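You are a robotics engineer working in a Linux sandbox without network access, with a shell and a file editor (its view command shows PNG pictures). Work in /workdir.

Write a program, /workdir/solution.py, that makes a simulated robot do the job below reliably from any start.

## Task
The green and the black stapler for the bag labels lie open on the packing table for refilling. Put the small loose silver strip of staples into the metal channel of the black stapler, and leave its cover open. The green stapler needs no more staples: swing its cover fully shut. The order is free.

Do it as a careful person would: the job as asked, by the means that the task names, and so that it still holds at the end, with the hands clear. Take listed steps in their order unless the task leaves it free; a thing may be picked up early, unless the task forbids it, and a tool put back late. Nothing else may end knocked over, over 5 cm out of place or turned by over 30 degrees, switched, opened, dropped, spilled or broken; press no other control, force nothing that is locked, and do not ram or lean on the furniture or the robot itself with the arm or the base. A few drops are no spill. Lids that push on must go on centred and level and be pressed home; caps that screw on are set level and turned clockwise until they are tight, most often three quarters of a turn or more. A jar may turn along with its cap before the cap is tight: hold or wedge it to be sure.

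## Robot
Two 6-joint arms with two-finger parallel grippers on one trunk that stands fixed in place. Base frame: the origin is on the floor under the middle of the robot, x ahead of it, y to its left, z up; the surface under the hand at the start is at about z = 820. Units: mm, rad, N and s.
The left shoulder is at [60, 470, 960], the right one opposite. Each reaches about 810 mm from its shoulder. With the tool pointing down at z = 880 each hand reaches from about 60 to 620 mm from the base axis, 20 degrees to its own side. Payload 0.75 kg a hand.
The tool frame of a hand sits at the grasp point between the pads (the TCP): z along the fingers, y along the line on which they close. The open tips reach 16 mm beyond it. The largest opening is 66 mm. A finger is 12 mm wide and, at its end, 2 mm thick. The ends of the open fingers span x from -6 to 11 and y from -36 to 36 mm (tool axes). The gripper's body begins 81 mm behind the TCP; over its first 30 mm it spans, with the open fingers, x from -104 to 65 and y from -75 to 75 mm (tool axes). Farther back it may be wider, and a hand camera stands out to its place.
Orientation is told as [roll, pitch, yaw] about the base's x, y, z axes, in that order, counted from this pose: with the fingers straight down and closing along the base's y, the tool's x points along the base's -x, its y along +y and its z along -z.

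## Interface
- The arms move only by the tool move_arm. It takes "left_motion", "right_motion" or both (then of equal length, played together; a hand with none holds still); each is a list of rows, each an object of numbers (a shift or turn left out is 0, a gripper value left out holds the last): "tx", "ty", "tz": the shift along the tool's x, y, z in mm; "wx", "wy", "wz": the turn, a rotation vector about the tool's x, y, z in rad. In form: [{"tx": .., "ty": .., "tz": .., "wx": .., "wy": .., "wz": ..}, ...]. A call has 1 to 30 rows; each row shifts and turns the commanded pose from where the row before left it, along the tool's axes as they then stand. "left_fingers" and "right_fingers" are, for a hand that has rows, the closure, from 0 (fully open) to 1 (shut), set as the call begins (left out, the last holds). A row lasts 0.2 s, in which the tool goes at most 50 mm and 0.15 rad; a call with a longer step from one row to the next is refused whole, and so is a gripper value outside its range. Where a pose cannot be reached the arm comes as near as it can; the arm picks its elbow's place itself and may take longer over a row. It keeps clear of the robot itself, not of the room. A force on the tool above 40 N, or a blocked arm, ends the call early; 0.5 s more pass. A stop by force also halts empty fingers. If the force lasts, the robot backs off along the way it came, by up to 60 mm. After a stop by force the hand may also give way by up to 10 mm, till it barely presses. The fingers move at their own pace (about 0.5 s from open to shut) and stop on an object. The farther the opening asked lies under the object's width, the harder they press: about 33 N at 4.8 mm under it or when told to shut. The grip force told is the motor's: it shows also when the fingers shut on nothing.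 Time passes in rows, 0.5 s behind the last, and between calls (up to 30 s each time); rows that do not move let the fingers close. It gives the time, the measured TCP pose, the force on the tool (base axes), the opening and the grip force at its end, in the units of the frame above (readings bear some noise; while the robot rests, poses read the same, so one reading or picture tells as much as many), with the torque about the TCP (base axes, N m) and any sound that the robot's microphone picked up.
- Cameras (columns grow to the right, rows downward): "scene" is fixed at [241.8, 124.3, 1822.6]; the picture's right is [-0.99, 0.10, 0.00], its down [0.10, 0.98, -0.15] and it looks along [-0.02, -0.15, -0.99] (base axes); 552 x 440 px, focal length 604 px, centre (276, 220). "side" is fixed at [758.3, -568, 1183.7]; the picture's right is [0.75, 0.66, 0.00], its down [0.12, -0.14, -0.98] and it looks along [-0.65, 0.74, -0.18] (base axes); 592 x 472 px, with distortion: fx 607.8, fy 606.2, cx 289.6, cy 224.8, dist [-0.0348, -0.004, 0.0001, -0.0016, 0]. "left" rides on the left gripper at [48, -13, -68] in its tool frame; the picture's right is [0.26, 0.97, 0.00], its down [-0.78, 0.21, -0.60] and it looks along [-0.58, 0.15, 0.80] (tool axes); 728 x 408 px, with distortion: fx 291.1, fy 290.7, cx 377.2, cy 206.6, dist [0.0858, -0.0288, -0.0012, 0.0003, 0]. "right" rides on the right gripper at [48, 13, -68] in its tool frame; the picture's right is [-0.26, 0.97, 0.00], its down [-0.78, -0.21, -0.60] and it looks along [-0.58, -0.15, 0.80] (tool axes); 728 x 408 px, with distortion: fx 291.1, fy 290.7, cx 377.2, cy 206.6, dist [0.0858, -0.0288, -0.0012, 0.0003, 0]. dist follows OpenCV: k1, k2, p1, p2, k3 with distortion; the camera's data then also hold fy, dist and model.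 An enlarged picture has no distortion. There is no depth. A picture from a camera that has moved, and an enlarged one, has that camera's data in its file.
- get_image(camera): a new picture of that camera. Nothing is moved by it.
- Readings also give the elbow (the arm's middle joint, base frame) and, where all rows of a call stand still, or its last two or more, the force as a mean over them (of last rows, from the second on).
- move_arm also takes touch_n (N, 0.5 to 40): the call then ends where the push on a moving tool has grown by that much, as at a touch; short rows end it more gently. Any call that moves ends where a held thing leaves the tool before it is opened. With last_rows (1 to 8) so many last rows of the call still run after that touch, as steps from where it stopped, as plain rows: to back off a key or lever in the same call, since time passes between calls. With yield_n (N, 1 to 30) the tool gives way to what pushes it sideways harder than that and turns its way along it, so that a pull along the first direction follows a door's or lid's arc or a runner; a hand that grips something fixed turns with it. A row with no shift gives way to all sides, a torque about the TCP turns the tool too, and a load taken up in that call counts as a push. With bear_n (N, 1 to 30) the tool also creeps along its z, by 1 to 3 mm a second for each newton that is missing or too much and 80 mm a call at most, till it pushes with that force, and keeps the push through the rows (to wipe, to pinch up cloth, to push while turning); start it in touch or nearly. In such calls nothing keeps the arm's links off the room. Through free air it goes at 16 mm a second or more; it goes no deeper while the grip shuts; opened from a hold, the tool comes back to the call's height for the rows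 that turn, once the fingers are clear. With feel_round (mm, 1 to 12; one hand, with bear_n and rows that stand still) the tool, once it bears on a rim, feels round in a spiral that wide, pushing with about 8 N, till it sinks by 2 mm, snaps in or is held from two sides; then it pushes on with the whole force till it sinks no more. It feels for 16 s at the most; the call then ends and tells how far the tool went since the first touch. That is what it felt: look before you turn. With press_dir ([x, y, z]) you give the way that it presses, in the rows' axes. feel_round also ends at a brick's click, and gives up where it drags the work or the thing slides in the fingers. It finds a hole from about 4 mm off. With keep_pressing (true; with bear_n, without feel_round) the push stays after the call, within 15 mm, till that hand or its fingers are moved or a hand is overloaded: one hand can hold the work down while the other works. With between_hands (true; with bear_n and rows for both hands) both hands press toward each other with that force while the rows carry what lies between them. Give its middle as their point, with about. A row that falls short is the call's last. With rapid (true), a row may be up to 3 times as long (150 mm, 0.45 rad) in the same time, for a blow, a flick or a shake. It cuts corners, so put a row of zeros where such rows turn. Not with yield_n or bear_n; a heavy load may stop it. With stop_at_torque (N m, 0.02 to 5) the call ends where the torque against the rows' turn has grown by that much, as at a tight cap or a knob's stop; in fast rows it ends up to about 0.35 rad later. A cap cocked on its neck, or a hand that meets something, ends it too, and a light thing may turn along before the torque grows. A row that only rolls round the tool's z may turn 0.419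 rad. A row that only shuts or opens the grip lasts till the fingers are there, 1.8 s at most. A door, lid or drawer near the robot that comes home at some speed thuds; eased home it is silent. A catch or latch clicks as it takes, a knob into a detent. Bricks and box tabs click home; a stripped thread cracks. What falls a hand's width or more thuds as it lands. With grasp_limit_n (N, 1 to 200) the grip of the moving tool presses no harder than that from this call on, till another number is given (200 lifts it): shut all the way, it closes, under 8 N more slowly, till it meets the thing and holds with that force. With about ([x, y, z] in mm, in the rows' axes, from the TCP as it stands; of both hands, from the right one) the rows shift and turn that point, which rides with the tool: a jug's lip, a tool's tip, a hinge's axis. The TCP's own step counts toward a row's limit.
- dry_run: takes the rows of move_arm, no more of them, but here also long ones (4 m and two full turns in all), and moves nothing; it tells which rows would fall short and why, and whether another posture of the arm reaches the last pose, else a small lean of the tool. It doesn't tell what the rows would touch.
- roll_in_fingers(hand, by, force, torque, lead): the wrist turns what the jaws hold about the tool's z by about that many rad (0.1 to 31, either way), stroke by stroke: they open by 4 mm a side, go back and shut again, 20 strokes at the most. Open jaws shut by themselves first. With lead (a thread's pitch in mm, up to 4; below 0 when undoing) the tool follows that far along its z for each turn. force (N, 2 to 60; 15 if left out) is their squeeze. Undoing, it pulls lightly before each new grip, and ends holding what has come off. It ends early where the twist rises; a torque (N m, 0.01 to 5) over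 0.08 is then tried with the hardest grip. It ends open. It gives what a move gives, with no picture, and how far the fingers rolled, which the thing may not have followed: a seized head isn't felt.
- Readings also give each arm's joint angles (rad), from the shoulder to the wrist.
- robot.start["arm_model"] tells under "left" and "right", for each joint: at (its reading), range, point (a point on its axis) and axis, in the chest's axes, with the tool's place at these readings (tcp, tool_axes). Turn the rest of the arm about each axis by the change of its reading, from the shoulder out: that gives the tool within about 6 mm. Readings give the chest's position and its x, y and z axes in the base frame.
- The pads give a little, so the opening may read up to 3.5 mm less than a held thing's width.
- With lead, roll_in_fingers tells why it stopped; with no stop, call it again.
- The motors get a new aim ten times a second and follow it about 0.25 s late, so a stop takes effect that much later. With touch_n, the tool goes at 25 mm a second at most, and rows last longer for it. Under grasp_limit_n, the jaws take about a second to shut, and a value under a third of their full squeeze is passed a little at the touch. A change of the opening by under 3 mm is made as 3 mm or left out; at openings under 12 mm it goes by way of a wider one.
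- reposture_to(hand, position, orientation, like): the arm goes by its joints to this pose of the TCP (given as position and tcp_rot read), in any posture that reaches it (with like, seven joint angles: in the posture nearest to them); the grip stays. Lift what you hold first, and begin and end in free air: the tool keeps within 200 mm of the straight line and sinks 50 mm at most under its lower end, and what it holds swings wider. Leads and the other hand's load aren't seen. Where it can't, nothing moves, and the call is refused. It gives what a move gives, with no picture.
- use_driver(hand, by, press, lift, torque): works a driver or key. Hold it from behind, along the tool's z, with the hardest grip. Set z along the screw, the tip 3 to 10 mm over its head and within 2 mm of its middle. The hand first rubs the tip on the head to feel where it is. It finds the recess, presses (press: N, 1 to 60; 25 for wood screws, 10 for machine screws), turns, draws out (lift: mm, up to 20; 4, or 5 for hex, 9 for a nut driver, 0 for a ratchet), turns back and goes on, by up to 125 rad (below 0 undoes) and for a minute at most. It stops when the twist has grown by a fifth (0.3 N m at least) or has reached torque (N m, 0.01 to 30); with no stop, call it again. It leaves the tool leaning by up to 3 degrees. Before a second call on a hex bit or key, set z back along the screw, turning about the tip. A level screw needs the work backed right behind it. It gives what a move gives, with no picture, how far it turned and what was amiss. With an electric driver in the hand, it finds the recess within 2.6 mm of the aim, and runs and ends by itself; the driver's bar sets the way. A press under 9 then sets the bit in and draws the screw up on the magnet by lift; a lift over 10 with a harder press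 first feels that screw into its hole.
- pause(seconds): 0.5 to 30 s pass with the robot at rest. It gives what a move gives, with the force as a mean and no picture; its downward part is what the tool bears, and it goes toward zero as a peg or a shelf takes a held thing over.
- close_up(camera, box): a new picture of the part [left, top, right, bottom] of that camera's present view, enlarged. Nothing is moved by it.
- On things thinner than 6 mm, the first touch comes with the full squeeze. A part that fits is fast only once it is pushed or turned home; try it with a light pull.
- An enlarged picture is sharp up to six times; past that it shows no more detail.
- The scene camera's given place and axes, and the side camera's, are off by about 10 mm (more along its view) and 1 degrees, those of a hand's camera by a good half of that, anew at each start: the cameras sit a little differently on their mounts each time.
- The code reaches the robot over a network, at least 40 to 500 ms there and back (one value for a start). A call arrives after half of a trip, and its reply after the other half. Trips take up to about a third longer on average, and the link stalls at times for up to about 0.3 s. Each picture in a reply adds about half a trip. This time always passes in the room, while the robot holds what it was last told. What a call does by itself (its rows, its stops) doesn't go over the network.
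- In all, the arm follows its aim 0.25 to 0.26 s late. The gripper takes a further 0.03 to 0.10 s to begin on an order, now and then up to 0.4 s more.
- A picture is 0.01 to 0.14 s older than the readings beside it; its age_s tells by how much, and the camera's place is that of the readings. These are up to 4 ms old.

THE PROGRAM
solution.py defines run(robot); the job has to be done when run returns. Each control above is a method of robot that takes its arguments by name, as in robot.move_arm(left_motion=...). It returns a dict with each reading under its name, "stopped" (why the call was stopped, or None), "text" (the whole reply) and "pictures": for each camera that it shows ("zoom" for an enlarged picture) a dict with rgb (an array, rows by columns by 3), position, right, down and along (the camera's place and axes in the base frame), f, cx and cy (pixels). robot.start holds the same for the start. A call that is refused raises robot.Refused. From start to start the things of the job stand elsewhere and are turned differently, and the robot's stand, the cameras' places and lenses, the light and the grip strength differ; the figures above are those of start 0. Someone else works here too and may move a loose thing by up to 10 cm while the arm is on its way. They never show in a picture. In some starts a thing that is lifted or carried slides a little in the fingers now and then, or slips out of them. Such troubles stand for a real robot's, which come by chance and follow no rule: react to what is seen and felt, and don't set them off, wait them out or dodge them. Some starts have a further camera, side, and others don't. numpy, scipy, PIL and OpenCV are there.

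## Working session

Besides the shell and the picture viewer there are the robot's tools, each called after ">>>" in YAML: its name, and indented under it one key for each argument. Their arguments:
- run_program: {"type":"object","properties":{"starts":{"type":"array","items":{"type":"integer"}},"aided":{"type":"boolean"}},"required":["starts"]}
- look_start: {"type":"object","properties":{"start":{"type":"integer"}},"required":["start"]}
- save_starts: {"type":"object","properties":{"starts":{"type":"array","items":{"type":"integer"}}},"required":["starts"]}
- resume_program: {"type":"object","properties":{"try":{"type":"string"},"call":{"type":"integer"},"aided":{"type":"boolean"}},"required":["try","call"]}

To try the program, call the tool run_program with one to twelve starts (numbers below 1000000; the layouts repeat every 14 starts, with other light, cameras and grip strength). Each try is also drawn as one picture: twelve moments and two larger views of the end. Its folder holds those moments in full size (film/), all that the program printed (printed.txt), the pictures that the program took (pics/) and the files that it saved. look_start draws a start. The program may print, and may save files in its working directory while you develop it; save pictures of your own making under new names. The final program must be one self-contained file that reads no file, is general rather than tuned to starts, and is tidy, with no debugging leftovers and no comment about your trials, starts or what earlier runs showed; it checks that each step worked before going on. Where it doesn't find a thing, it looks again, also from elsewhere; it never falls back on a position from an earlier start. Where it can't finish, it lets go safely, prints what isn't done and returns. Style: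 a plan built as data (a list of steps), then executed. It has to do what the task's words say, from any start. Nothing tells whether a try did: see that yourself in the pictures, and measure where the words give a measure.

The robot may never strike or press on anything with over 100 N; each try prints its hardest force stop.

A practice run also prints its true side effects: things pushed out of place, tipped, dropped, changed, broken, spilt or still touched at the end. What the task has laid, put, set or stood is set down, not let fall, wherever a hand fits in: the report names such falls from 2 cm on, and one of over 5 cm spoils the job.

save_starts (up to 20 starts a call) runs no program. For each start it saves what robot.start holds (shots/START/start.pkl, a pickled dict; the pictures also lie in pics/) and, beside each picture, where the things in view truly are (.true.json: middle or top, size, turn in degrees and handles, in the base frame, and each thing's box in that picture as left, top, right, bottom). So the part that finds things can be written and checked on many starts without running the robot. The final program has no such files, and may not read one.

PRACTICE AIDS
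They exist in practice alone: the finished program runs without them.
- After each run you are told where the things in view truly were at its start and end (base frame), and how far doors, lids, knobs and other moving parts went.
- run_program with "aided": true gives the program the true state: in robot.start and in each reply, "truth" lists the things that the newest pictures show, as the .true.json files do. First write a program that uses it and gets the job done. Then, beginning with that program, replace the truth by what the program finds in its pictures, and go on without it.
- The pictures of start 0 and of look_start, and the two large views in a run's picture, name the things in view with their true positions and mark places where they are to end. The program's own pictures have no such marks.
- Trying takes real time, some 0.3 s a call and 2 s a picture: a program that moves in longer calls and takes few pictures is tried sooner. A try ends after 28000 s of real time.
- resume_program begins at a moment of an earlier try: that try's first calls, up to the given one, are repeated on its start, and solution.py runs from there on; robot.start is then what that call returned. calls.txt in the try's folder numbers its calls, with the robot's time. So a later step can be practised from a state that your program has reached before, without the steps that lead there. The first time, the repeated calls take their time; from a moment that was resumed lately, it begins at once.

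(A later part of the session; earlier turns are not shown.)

```bash
cd /workdir
for n in 5 13; do echo == $n; grep -v "^  [0-9]b" runs/017_start$n/dev.txt | cut -c1-170; done
```

```text
== 5
  calibrate True [-4.1  5.4 -3.9]
  spot black stapler 0.80 
  6s ok 1.00 z1.0 tip=[ 25.3  14.  174. ] d=[-2.1 -5.9 -5. ] e=-5.0 [ 0.4  1.6 -0. ] p=[360. 212.] [90.2]
  spot strip of staples 1.00 
  grasp [180.   0.   0.]
  7s ok 1.00 z4.0 tip=[ 11.6  -3.1 135.5] d=[12.4 -1.8 -6. ] e=-8.5 [-5.   0.9  0. ] p=[363. 198.] [90.5]
  grasp [180.   0.   0.]
  8s ok 1.00 z3.1 tip=[-7.  -0.3 60.6] d=[-8.8  1.5  5.7] e=-2.8 [-4.5  0.9 -0.3] p=[363. 201.] [90.5]
  9s ok 1.00 z3.4 tip=[-5.9  0.8 24.8] d=[-5.   1.4  0.4] e=-2.4 [-3.2  0.5 -1.5] p=[364. 203.] [89.5]
  10s ok 1.00 z3.6 tip=[-1.9 -0.6  8.8] d=[-1.7  0.4 -0.5] e=-2.9 [-2.5  0.5 -1.4] p=[364. 204.] [89.6]
  11s ok 1.00 z3.7 tip=[-1.9 -0.   1.7] d=[-0.4 -0.   0.1] e=-2.8 [-2.2  0.6 -1.6] p=[364. 204.] [89.5]
    STOP t=60.3 p=[364.  211.4 827.7] F=2 op=0.0 elbow=1.84 lag=[0 0 0 0 0 0] stopped in row 3 (left hand): the force on the tool passed its limit at 40 N (the readings a
SETBACK the left arm was stopped in row 3 (left hand): the force on the tool passed its limit at 40 N (the readings are from after the stop)
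  12s ok 1.00 z1.0 tip=[  1.3  25.7 171.8] d=[ 0.1 -7.4 -4.4] e=-4.4 [-0.2  2.1 -0.1] p=[358. 209.] [91.]
  spot strip of staples 1.00 
  grasp [180.   0.   0.]
  13s ok 1.00 z4.0 tip=[ 12.   -0.3 136.7] d=[11.4 -2.  -6. ] e=-8.2 [-5.1  1.2  0.1] p=[361. 197.] [91.4]
  grasp [180.   0.   0.]
  14s ok 1.00 z3.1 tip=[-11.4   2.9  64.1] d=[-9.3  2.7  6.2] e=-2.0 [-4.2  1.1  0.4] p=[362. 201.] [92.]
  15s ok 1.00 z3.3 tip=[-6.4  2.  22.1] d=[-5.   1.4  0.1] e=-1.9 [-2.8  0.8 -0.2] p=[363. 203.] [91.5]
  16s ok 1.00 z3.6 tip=[-2.3  1.1  7.6] d=[-1.4  0.6 -0.7] e=-2.6 [-2.2  0.7 -0.6] p=[363. 204.] [91.2]
  17s ok 1.00 z3.8 tip=[0.1 0.2 2.5] d=[-0.4  0.  -0.1] e=-2.7 [-2.   0.7 -0.5] p=[363. 204.] [91.3]
SETBACK the fingers didn't close on the strip
  18s ok 1.00 z1.0 tip=[ -1.2 -24.7 173.1] d=[ 0.5  7.3 -4.1] e=-4.1 [-0.2  2.1 -0. ] p=[360. 209.] [-88.6]
  spot strip of staples 1.00 
  grasp [0. 0. 0.]
  19s ok 1.00 z4.0 tip=[-11.4   2.9 134.4] d=[-10.8   1.2  -6.2] e=-8.3 [-5.   1.1  0.2] p=[363. 197.] [-88.3]
  grasp [0. 0. 0.]
  20s ok 1.00 z3.2 tip=[ 8.7 -2.5 63.7] d=[ 8.7 -1.5  5.9] e=-2.4 [-4.3  1.1 -0.5] p=[363. 200.] [-88.6]
  21s ok 1.00 z3.4 tip=[ 4.8 -1.6 24.8] d=[ 4.7 -1.7  0. ] e=-2.4 [-3.   0.6 -1. ] p=[364. 203.] [-89.]
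  22s ok 1.00 z3.6 tip=[ 2.4 -0.2  9.8] d=[ 1.5 -0.5 -0.5] e=-2.9 [-2.4  0.6 -0.9] p=[364. 203.] [-88.8]
  23s ok 1.00 z3.7 tip=[ 2.5 -0.1  2.2] d=[ 0.7 -0.1  0.2] e=-2.7 [-2.1  0.6 -0.9] p=[364. 204.] [-88.8]
    STOP t=113.8 p=[365.6 211.  836.6] F=1 op=0.0 elbow=1.82 lag=[0 0 0 0 0 0] stopped in row 3 (left hand): the held thing left the tool; the commanded pose is now the m
SETBACK the left arm was stopped in row 3 (left hand): the held thing left the tool
== 13
  calibrate True [-4.8  6.3  7.3]
  spot black stapler 0.87 
  6s ok 1.00 z1.0 tip=[  9.9 -42.9 184.3] d=[ 0.2  4.9 -5.1] e=-5.6 [0.7 2.9 1.3] p=[261. 253.] [-110.1]
  spot strip of staples 1.00 
  grasp [180.   0.   0.]
  7s ok 1.00 z3.8 tip=[ 17.5  -1.5 136.9] d=[17.8 -2.1 -5.5] e=-8.5 [5.4 0.1 1.4] p=[266. 257.] [-110.2]
  grasp [180.   0.   0.]
  8s ok 1.00 z2.9 tip=[-5.2  2.  64.5] d=[-4.8 -0.1  5.5] e=-3.1 [ 5.4 -0.3  1.3] p=[266. 257.] [-110.2]
  9s ok 1.00 z3.1 tip=[-5.   0.5 25.7] d=[-4.6  0.4  1.1] e=-2.0 [ 4.4 -0.1  1.9] p=[266. 256.] [-109.6]
  10s ok 1.00 z3.3 tip=[-1.7  0.3  9. ] d=[-1.8 -0.1 -0.1] e=-2.1 [ 3.8 -0.2  2.1] p=[266. 256.] [-109.4]
  11s ok 1.00 z3.4 tip=[-0.3  1.5  2.1] d=[-0.8  0.1  0.2] e=-2.0 [3.3 0.  1.7] p=[266. 256.] [-109.9]
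SETBACK the fingers didn't close on the strip
  12s ok 1.00 z1.0 tip=[  3.4  36.1 184.3] d=[-0.2 -4.1 -4.7] e=-5.2 [0.8 2.8 1.3] p=[265. 253.] [69.]
  spot strip of staples 1.00 
  grasp [0. 0. 0.]
  13s ok 1.00 z3.7 tip=[-15.3   1.6 133.9] d=[-16.1   2.3  -5.2] e=-8.1 [ 5.2 -0.2  1.4] p=[270. 257.] [68.8]
  grasp [0. 0. 0.]
  14s ok 1.00 z2.9 tip=[ 4.4 -1.7 61.7] d=[ 4.8 -0.3  4.9] e=-3.2 [ 5.2 -0.4  1.3] p=[270. 257.] [68.8]
  15s ok 1.00 z3.2 tip=[ 3.  -2.1 26.1] d=[ 4.1 -0.3  1. ] e=-2.2 [ 4.1 -0.2  1.2] p=[270. 256.] [68.7]
  16s ok 1.00 z3.3 tip=[ 2.  -0.5  8.3] d=[ 1.9 -0.3  0.3] e=-1.9 [ 3.3 -0.   1.7] p=[270. 256.] [69.2]
  17s ok 1.00 z3.4 tip=[ 0.8 -0.8  1.7] d=[0.3 0.  0.3] e=-1.6 [3.  0.1 1.7] p=[269. 256.] [69.2]
    STOP t=92.5 p=[271.6 257.2 837.6] F=1 op=0.0 elbow=2.27 lag=[0 0 0 0 0 0] stopped in row 4 (left hand): the held thing left the tool; the commanded pose is now the me
SETBACK the left arm was stopped in row 4 (left hand): the held thing left the tool
  18s ok 1.00 z1.0 tip=[ -6.  -35.6 180.9] d=[-0.4  3.8 -3.8] e=-4.4 [0.7 2.8 1.3] p=[266. 253.] [-110.8]
  spot strip of staples 1.00 
  grasp [180.   0.   0.]
  19s ok 1.00 z3.7 tip=[ 14.1  -3.  134.9] d=[16.  -1.4 -5.4] e=-7.9 [5.3 0.2 1.2] p=[270. 258.] [-110.8]
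  grasp [180.   0.   0.]
  20s ok 1.00 z2.9 tip=[-5.3 -0.7 61. ] d=[-5.   0.1  4.8] e=-3.0 [ 5.3 -0.1  1.1] p=[270. 257.] [-110.9]
  21s FAIL 0.00 z3.1 tip=[ 0.5  0.4 23.6] d=[0. 0. 0.] e=-3.0 [ 5.3 -0.1  1.1] p=[270. 257.] [-110.9]
SETBACK the strip of staples isn't where it was
```

```bash
cd /workdir && for n in 3 7; do echo == $n; cut -c1-150 runs/017_start$n/dev.txt; done
```

```text
== 3
  calibrate True [  5.7  -3.5 -10.7]
  0b FAIL 0.49 z1.0 tip=[-58.3  55.7 177.4] d=[0. 0. 0.] e=-0.0 [ 0.  0. -0.] p=[412.   3.] [-55.7 134.8  14. ]
  spot black stapler 0.65 
  1b FAIL 0.47 z1.0 tip=[-57.8  53.5 167.5] d=[0. 0. 0.] e=-0.0 [ 0.  0. -0.] p=[412.   2.] [-58.4 133.3  14. ]
  spot black stapler 0.63 
  2b ok 0.97 z1.0 tip=[-30.2 -55.1 175.7] d=[ 3.4 -0.1 -3. ] e=-3.0 [-0.1 -0.1  0.1] p=[381.  37.] [-43.  138.3  13.9]
  spot black stapler 0.87 
  3b ok 0.99 z2.2 tip=[ 11.5  43.8 174. ] d=[-2.2  5.4 -3. ] e=-4.4 [ 0.9 -1.4  0.4] p=[383.  36.] [-43.  137.9  13.8]
  4b ok 0.97 z2.6 tip=[-63.4  48.8 157.6] d=[-0.5 -3.7  0.2] e=-4.3 [ 0.7 -1.7 -2.4] p=[383.  35.] [-45.8 138.5  13.6]
  5b ok 0.97 z2.1 tip=[ 32.   -0.2 120. ] d=[-8.9 -1.5  2. ] e=-2.3 [ 0.1 -1.  -2.9] p=[383.  35.] [-45.6 138.4  13.7]
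  6b ok 0.97 z1.9 tip=[55.2 -1.6 76.7] d=[ 1.6 -0.8 -0.9] e=-3.2 [ 0.4 -0.9 -2.4] p=[383.  36.] [-45.2 138.3  13.7]
  7b ok 0.76 z1.7 tip=[61.5 -0.8 51.7] d=[ 1.   0.5 -0.3] e=-3.5 [ 0.6 -0.7 -2.4] p=[383.  36.] [-45.3 138.2  13.8]
  8s ok 1.00 z1.0 tip=[ 31.4  -9.1 143.3] d=[-6.6 -3.6 -6.9] e=-6.9 [ 0.1  1.1 -0.7] p=[444.  45.] [143.4]
  spot strip of staples 1.00 
  grasp [180.   4.   0.]
  9s ok 1.00 z4.2 tip=[ 32.5  -5.  129.8] d=[ 5.5 -1.2 -9.5] e=-13.0 [-2.3 -3.  -0.9] p=[452.  40.] [144.]
  grasp [180.  12.   0.]
  10s ok 1.00 z3.5 tip=[ 6.6  0.7 62.9] d=[-2.3  0.1  4.5] e=-8.5 [-2.2 -3.  -1.3] p=[452.  41.] [143.9]
  11s ok 1.00 z3.9 tip=[ 0.6  0.4 27.1] d=[-1.9  0.2  2.1] e=-6.4 [-1.9 -2.4 -1.1] p=[452.  41.] [144.2]
  12s ok 1.00 z4.3 tip=[ 0.3  0.2 11. ] d=[-0.8  0.4  0.8] e=-5.6 [-1.5 -2.1 -1.1] p=[452.  41.] [144.2]
  13s ok 1.00 z4.6 tip=[-0.2 -0.6  3.1] d=[-0.4 -0.1  0.4] e=-5.1 [-1.3 -1.9 -0.9] p=[451.  41.] [144.4]
picked t=80.8 p=[444.7  47.1 835. ] F=15 op=8.2 elbow=1.09 lag=[  3 -55   3  -1  -6   3]  
hold [-0.8 -0.1 11.7]
  15b ok 0.89 z1.6 tip=[60.4  0.6 43.3] d=[ 0.5 -0.5  0.4] e=-3.1 [ 0.8 -0.8 -2.4] p=[383.  36.] [-45.3 138.2  13.8]
  16b ok 0.92 z2.8 tip=[59.9  0.8 43. ] d=[-0.4  0.  -0.3] e=-3.4 [ 0.7 -0.8 -2.5] p=[383.  36.] [-45.3 138.2  13.8]
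  18b ok 0.91 z2.8 tip=[59.9  0.2 37.2] d=[-0.2  0.2 -0.1] e=-3.4 [ 0.7 -0.9 -2.5] p=[383.  36.] [-45.3 138.2  13.8]
  20b ok 0.75 z2.7 tip=[61.5 -0.  32.5] d=[-0.1 -0.   0. ] e=-3.4 [ 0.7 -0.9 -2.6] p=[383.  36.] [-45.3 138.2  13.8]
  23b ok 0.75 z1.6 tip=[51.  -0.1 46.4] d=[-0.3  0.2  0.1] e=-3.3 [ 0.7 -0.6 -2.1] p=[383.  36.] [-45.2 138.2  13.8]
== 7
  calibrate True [-3.7 -0.2  0.8]
  0b ok 1.00 z1.0 tip=[-37.1  46.4 169.1] d=[17.   8.2 -4.8] e=-4.8 [-0.7  1.7 -0.5] p=[377. -24.] [-46.9 139.1  13.6]
  spot black stapler 0.91 
  1b ok 1.00 z2.2 tip=[ -1.7  40.1 186.5] d=[ 8.6  3.8 -0.8] e=-3.2 [-0.5  2.  -0.9] p=[377. -25.] [-47.  138.7  13.5]
  2b ok 0.95 z2.6 tip=[-76.7  52.  158. ] d=[1.3 0.5 0.1] e=-3.1 [-0.2  1.7 -0.2] p=[377. -26.] [-46.8 139.   13.5]
  3b ok 0.81 z2.6 tip=[ 34.5   0.8 118.8] d=[-7.1  0.9 -0.6] e=-3.6 [-0.2  2.5 -0.4] p=[377. -25.] [-46.7 138.9  13.6]
  4b ok 0.77 z2.1 tip=[54.5 -0.6 76.9] d=[ 1.7 -0.1  0.2] e=-3.4 [-0.1  2.8 -0.3] p=[377. -25.] [-46.6 138.8  13.7]
  5b ok 0.75 z1.8 tip=[58.9 -1.1 50.1] d=[-0.   0.3  0.4] e=-3.0 [-0.   3.1 -0.3] p=[377. -25.] [-46.7 138.7  13.7]
  6s ok 1.00 z1.0 tip=[ 35.2 -58.8 164.5] d=[ 0.4  4.5 -1.9] e=-4.9 [ 0.9  3.4 -0.2] p=[432.  23.] [209.9]
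  spot strip of staples 1.00 
  grasp [ 0. 12.  9.]
  7s ok 1.00 z4.1 tip=[-18.1 -20.1 140.3] d=[-5.   8.6  1.1] e=-2.9 [-0.1  5.9 -0.2] p=[430.  22.] [210.7]
  grasp [ 0. 12.  3.]
  8s ok 1.00 z3.2 tip=[-8.7 -8.9 57.7] d=[ 4.4 -5.   1.2] e=-1.7 [-0.4  5.5  0.7] p=[431.  22.] [211.4]
  9s FAIL 0.00 z3.5 tip=[-5.4 -2.2 24.2] d=[0. 0. 0.] e=-1.7 [-0.4  5.5  0.7] p=[431.  22.] [211.4]
SETBACK the strip of staples isn't where it was
  10s FAIL 0.62 z1.0 tip=[125.5 112.8 167.7] d=[0. 0. 0.] e=-3.0 [-0.   3.1 -0.3] p=[534. 100.] [-206.6]
  spot strip of staples 0.75 
  11s ok 1.00 z1.0 tip=[ 28.9 -26.6 172.6] d=[ 0.5  1.6 -1.4] e=-4.4 [ 0.5  3.1 -0.3] p=[362.  77.] [-152.6]
  spot strip of staples 1.00 
  grasp [ 0. 16.  0.]
  12s ok 1.00 z4.2 tip=[-26.    0.5 136.5] d=[-5.6  6.2 -2.4] e=-6.1 [-1.5  6.  -0.2] p=[359.  75.] [-152.3]
  grasp [ 0. 16.  0.]
  13s ok 1.00 z3.2 tip=[-10.5  -2.2  58.6] d=[ 5.2 -2.1  3.3] e=-2.8 [-1.4  5.3  0.2] p=[360.  75.] [-152.2]
  14s ok 1.00 z3.5 tip=[-4.  -2.  24.3] d=[ 1.9 -0.4  1.8] e=-1.0 [-1.1  4.7  0.6] p=[360.  75.] [-152.]
  15s ok 1.00 z3.8 tip=[-1.9 -0.3  9.5] d=[0.4 0.1 0.9] e=-0.1 [-0.9  4.3  0.9] p=[360.  75.] [-151.8]
  16s ok 1.00 z4.0 tip=[-0.4 -0.8  2.8] d=[ 0.2 -0.   0.4] e=0.3 [-0.9  4.1  0.8] p=[360.  75.] [-151.9]
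    STOP t=87.0 p=[365.   83.3 836.5] F=14 op=0.0 elbow=1.35 lag=[0 0 0 0 0 0] stopped in row 3 (left hand): the held thing left the tool; the command
SETBACK the left arm was stopped in row 3 (left hand): the held thing left the tool
  17s ok 1.00 z1.0 tip=[ 33.2 -23.3 172. ] d=[ 0.2  2.  -2. ] e=-5.0 [ 0.5  3.2 -0.3] p=[360.  78.] [-152.2]
  spot strip of staples 1.00 
  grasp [ 0. 16.  0.]
  18s ok 1.00 z4.2 tip=[-25.2  -0.4 137.5] d=[-5.6  6.4 -1.8] e=-5.8 [-1.5  6.  -0.2] p=[357.  76.] [-151.8]
  grasp [ 0. 16.  0.]
  19s ok 1.00 z3.2 tip=[-10.3  -3.6  56.9] d=[ 5.5 -2.   3.2] e=-2.6 [-1.4  5.2  0.1] p=[358.  76.] [-151.8]
  20s ok 1.00 z3.5 tip=[-4.8 -2.6 24.2] d=[ 1.7 -0.2  1.9] e=-0.8 [-1.1  4.6  0.6] p=[359.  77.] [-151.5]
  21s ok 1.00 z3.8 tip=[-1.2 -1.7  9.2] d=[ 0.7 -0.   0.8] e=0.0 [-0.9  4.3  0.8] p=[359.  77.] [-151.4]
  22s ok 1.00 z4.1 tip=[-0.7 -1.   2.4] d=[ 0.1 -0.3  0.2] e=0.2 [-0.9  4.   0.9] p=[359.  77.] [-151.3]
picked t=123.3 p=[364.3  84.1 833.5] F=10 op=8.0 elbow=1.35 lag=[ -2 -43 -14   3   3   4]  
hold [-0.6  2.3 15.9]
  24b ok 0.94 z1.7 tip=[58.9 -0.7 44.9] d=[-0.1 -0.3 -0. ] e=-3.0 [-0.   3.1 -0.4] p=[377. -25.] [-46.7 138.7  13.7]
  25b ok 0.96 z2.4 tip=[58.1  0.1 39.6] d=[-0.2  0.1 -0.1] e=-3.1 [-0.1  3.  -0.4] p=[377. -25.] [-46.7 138.7  13.7]
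  27b ok 0.97 z2.2 tip=[63.3 -0.6 38.4] d=[ 0.1 -0.1  0. ] e=-3.1 [-0.1  3.  -0.3] p=[377. -25.] [-46.6 138.7  13.7]
  29b ok 0.87 z2.2 tip=[62.2 -0.4 33.9] d=[-0.1  0.   0.1] e=-3.0 [-0.1  3.  -0.3] p=[377. -25.] [-46.6 138.7  13.7]
  32b ok 0.70 z1.6 tip=[48.9 -0.1 41.7] d=[-0.3  0.5  0.3] e=-2.7 [-0.   3.3  0.1] p=[377. -25.] [-46.3 138.6  13.8]
```

```bash
cd /workdir && wc -l src/*.py && cat src/a_motion.py
```

```text
  244 src/a_motion.py
  170 src/b_view.py
  149 src/c_things.py
  186 src/d_hand.py
   49 src/dev.py
  249 src/e_job.py
   51 src/t_data.py
   32 src/t_green.py
   23 src/t_id.py
   11 src/t_job.py
    8 src/t_shape.py
 1172 total
import numpy as np
import cv2
from scipy import ndimage
from scipy.optimize import least_squares
from scipy.spatial.transform import Rotation

# Lengths are in mm and angles in rad; a pose is a 4 x 4 matrix.


class Setback(Exception):
    """A step didn't work; the message tells what was noticed."""


def require(condition, complaint):
    if not condition:
        raise Setback(complaint)


X, Y, Z = np.eye(3)
TOOL_DOWN = np.diag([-1.0, 1.0, -1.0])


def turn(vector):
    return cv2.Rodrigues(np.asarray(vector, float))[0]


def turn_of(matrix):
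    return Rotation.from_matrix(matrix[:3, :3]).as_rotvec()


def wrapped(angle, period=2 * np.pi):
    return (angle + period / 2) % period - period / 2


def pose(position=(0, 0, 0), axes=np.eye(3)):
    result = np.eye(4)
    result[:3, :3], result[:3, 3] = axes, position
    return result


def inverse(frame):
    return pose(-frame[:3, :3].T @ frame[:3, 3], frame[:3, :3].T)


def carry(frame, points):
    return np.asarray(points, float) @ frame[:3, :3].T + frame[:3, 3]


def about(point, vector):
    """The motion that turns about a point by a rotation vector."""
    return pose(point) @ pose(axes=turn(vector)) @ pose(-np.asarray(point))


def tool_pose(position, yaw, lean=0.0, roll=0.0):
    """Fingers down, turned by yaw, their tips leaning ahead (away from the camera) by lean and to the left by roll."""
    return pose(position, turn(Z * yaw) @ turn(X * roll) @ turn(-Y * lean) @ TOOL_DOWN)


def between(start, end, step=25.0, angle=0.09):
    """Evenly spaced poses from start (left out) to end."""
    shift = end[:3, 3] - start[:3, 3]
    spin = turn_of(inverse(start) @ end)
    count = int(max(1, np.ceil(np.linalg.norm(shift) / step), np.ceil(np.linalg.norm(spin) / angle)))
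    return [pose(start[:3, 3] + shift * k, start[:3, :3] @ turn(spin * k))
            for k in np.arange(1, count + 1) / count]


JOINTS = [0, 1, 3, 4, 5, 6]
TIP = pose(Z * 16)      # Hand poses are those of the point between the fingertips, this far beyond the TCP.
# By how much the aim of each joint leads its reading while it falls, and while it grows.
USUAL_LAG = np.array([[-2.5, -40, -13, -2, -3, -4], [2.5, -2, 2, 2, 3, 4]]) * 1e-3


class Chain:
    """Forward and inverse kinematics of one arm."""

    def __init__(self, start, side):
        model = start["arm_model"][side]
        chest = pose(start["chest position"], np.array(start["chest axes"]).T)
        self.zero = np.array(model["at"])[JOINTS]
        self.range = np.array(model["range"])[JOINTS]
        self.points = carry(chest, np.array(model["point"])[JOINTS])
        axes = np.array(model["axis"])[JOINTS] @ chest[:3, :3].T
        self.axes = axes / np.linalg.norm(axes, axis=1, keepdims=True)
        self.tool = chest @ pose(model["tcp"], Rotation.from_matrix(np.array(model["tool_axes"]).T).as_matrix()) @ TIP

    def forward(self, angles):
        """The tool's pose and its Jacobian."""
        frame, points, axes = np.eye(4), [], []
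        for point, axis, angle in zip(self.points, self.axes, angles - self.zero):
            points.append(carry(frame, point))
            axes.append(frame[:3, :3] @ axis)
            spin = turn(axis * angle)
            frame = frame @ pose(point - spin @ point, spin)
        frame = frame @ self.tool
        return frame, np.vstack([np.cross(axes, frame[:3, 3] - np.array(points)).T, np.array(axes).T])

    def solve(self, goal, angles):
        """The joint angles near the given ones that reach the goal, and by how much they miss it."""
        angles, weight = np.array(angles, float), np.array([1, 1, 1, 200, 200, 200.0])
        for _ in range(40):
            frame, jacobian = self.forward(angles)
            miss = weight * np.r_[goal[:3, 3] - frame[:3, 3], cv2.Rodrigues(goal[:3, :3] @ frame[:3, :3].T)[0].ravel()]
            if np.linalg.norm(miss) < 0.005:
                break
            jacobian = jacobian * weight[:, None]
            step = np.linalg.solve(jacobian.T @ jacobian + 9 * np.eye(6), jacobian.T @ miss)
            angles += step * min(1.0, 0.4 / np.abs(step).max())
            angles[2] = max(angles[2], 0.25)
        return angles, np.linalg.norm(miss)

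    def allows(self, angles, margin=0.0):
        return ((angles > self.range[:, 0] + margin) & (angles < self.range[:, 1] - margin)).all()

    def posture(self, goal):
        """The joint angles that reach the goal in the arm's usual posture; None if there are none."""
        angles, present, wanted = self.zero.copy(), self.tool[:3, 0], goal[:3, 0]
        angles[5] += np.arctan2(np.cross(present, wanted) @ self.axes[5], present @ wanted)
        angles, miss = self.solve(goal, angles)
        angles[5] = wrapped(angles[5])
        return angles if miss < 1 and self.allows(angles, 0.08) else None

    def ease(self, goal):
        """How far the elbow is bent at that pose (a nearly straight arm can't tell forces); 0 if it is out of reach."""
        angles = self.posture(goal)
        return 0.0 if angles is None else angles[2]

    def line(self, start, end, step=25.0):
        """Poses along the straight line from start (left out) to end, turning the way that the wrist allows."""
        first, last = self.posture(start), self.posture(end)
        if first is None or last is None or abs(last[5] - first[5]) < 2:
            return between(start, end, step)
        middle = pose((start[:3, 3] + end[:3, 3]) / 2, self.forward((first + last) / 2)[0][:3, :3])
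        return between(start, middle, step) + between(middle, end, step)


class Arm:
    """Moves one arm so that its readings follow a path, allowing for the friction in each joint."""

    def __init__(self, robot, side):
        self.robot, self.side = robot, side
        self.chain = Chain(robot.start, side)
        self.lag = USUAL_LAG.copy()
        self.clicked = False
        self.read(robot.start)
        self.lose_command()

    def read(self, reply):
        get = lambda name: reply[f"{self.side}_{name}"]
        self.reply, self.opening = reply, get("opening")
        self.pose = pose(get("position"), Rotation.from_euler("xyz", get("tcp_rot")).as_matrix() @ TOOL_DOWN) @ TIP
        self.angles = self.chain.solve(self.pose, np.array(get("joint angles"))[JOINTS])[0]
        self.clicked |= "click" in reply["text"]

    def lose_command(self):
        """At the start and after a stop, the commanded pose is known only roughly."""
        self.command, self.aim, self.exact = self.pose, self.angles.copy(), False

    def regain_command(self):
        """Commands an absolute pose, in free air, so that the commanded pose is known exactly again."""
        if not self.exact:
            aim = self.angles + self.lag.mean(0)
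            goal = self.chain.forward(aim)[0]
            euler = Rotation.from_matrix(goal[:3, :3] @ TOOL_DOWN).as_euler("xyz")
            self.read(self.robot.reposture_to(hand=self.side, position=(goal @ inverse(TIP))[:3, 3].tolist(),
                                              orientation=euler.tolist(), like=np.insert(aim, 2, 0.0).tolist()))
            self.command, self.aim, self.exact = goal, aim, True

    def send(self, aims, **options):
        """Commands the poses of these joint angles, one row each or more."""
        rows, last = [], self.command
        for aim in aims:
            for frame in between(last, self.chain.forward(aim)[0], 46.0, 0.145):
                step = TIP @ inverse(last) @ frame @ inverse(TIP)
                rows.append(dict(zip(("tx", "ty", "tz", "wx", "wy", "wz"), map(float, np.r_[step[:3, 3], turn_of(step)]))))
                last = frame
        for first in range(0, len(rows), 30):
            self.read(self.robot.move_arm(**{f"{self.side}_motion": rows[first:first + 30]}, **options))
            if self.reply["stopped"]:
                self.lose_command()
                raise Setback(f"the {self.side} arm was {self.reply['stopped'].split(';')[0]}")
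        self.command, self.aim = last, aims[-1]

    def learn(self, directions, gain):
        """Updates the lags of the joints that have just been driven in these directions."""
        for joint in np.flatnonzero(directions):
            side = int(directions[joint] > 0)
            surprise = np.clip(self.aim[joint] - self.angles[joint] - self.lag[side, joint], -0.02, 0.02)
            self.lag[:, joint] += gain * surprise * np.where(np.arange(2) == side, 1.0, 0.4)
        leeway = np.array([4, 22, 12, 6, 6, 6]) * 1e-3
        self.lag = np.clip(self.lag, USUAL_LAG - leeway, USUAL_LAG + leeway)

    def follow(self, path):
        """Takes the tool through the poses of the path."""
        angles = self.angles
        lag, aims, run = self.aim - angles, [], np.zeros(6)
        for frame in path:
            goal, miss = self.chain.solve(frame, angles)
            step = goal - angles
            require(miss < 1 and self.chain.allows(goal) and np.abs(step).max() < 0.6 and goal[2] > min(0.5, angles[2]),
                    f"the {self.side} arm can't reach there")
            change = (np.where(step > 0, self.lag[1], self.lag[0]) - lag) * np.clip(np.abs(step) / 0.002, 0, 1)
            if not aims and np.abs(change).max() > 0.012:
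                aims.append(angles + lag + 0.7 * change)
            lag = lag + change
            run = np.where(step * run >= 0, run + step, step)
            aims.append(goal + lag)
            angles = goal
        self.send(aims + aims[-1:] * 2)
        self.learn(run * (np.abs(run) > 0.01), 0.5)

    def go(self, goal, step=25.0):
        self.follow(self.chain.line(self.pose, goal, step))

    def resting(self):
        """An aim at which no joint creeps."""
        middle, play = self.lag.mean(0), 0.2 * np.abs(self.lag[1] - self.lag[0]) + 0.001
        return self.angles + np.clip(self.aim - self.angles, middle - play, middle + play)

    def nudge(self, goal, tolerance):
        """One small shift toward the goal, by the three big joints only, as those of the wrist stick and slip."""
        weights = goal[:3, :3].T / np.asarray(tolerance)[:, None]
        slopes = np.vstack([weights @ self.chain.forward(self.angles)[1][:3, :3], np.diag([30.0, 100, 200])])
        step = np.r_[np.linalg.lstsq(slopes, np.r_[weights @ (goal - self.pose)[:3, 3], 0, 0, 0], rcond=None)[0], 0, 0, 0]
        step[np.abs(step) < [0.0003, 0.001, 0.0015, 1, 1, 1]] = 0
        aim = np.where(step == 0, self.resting(), self.angles + 0.85 * step + np.where(step > 0, self.lag[1], self.lag[0]))
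        self.send([aim] * 4)
        self.learn(step, 0.35)

    def settle(self, goal, tolerance, tries=8):
        """Goes to the goal, and corrects till the readings are within the tolerances along the tool's axes."""
        for _ in range(tries):
            miss = inverse(goal) @ self.pose
            if np.linalg.norm(miss[:3, 3]) > 7 or np.linalg.norm(turn_of(miss)) > 0.022:
                self.go(goal)
            elif (np.abs(miss[:3, 3]) > tolerance).any():
                self.nudge(goal, tolerance)
            else:
                break

    def grip(self, opening, **options):
        """Sets the fingers to this opening with the arm at rest."""
        options[f"{self.side}_fingers"] = float(np.clip(1 - opening / 66.0, 0, 1))
        self.send([self.resting()], **options)
```

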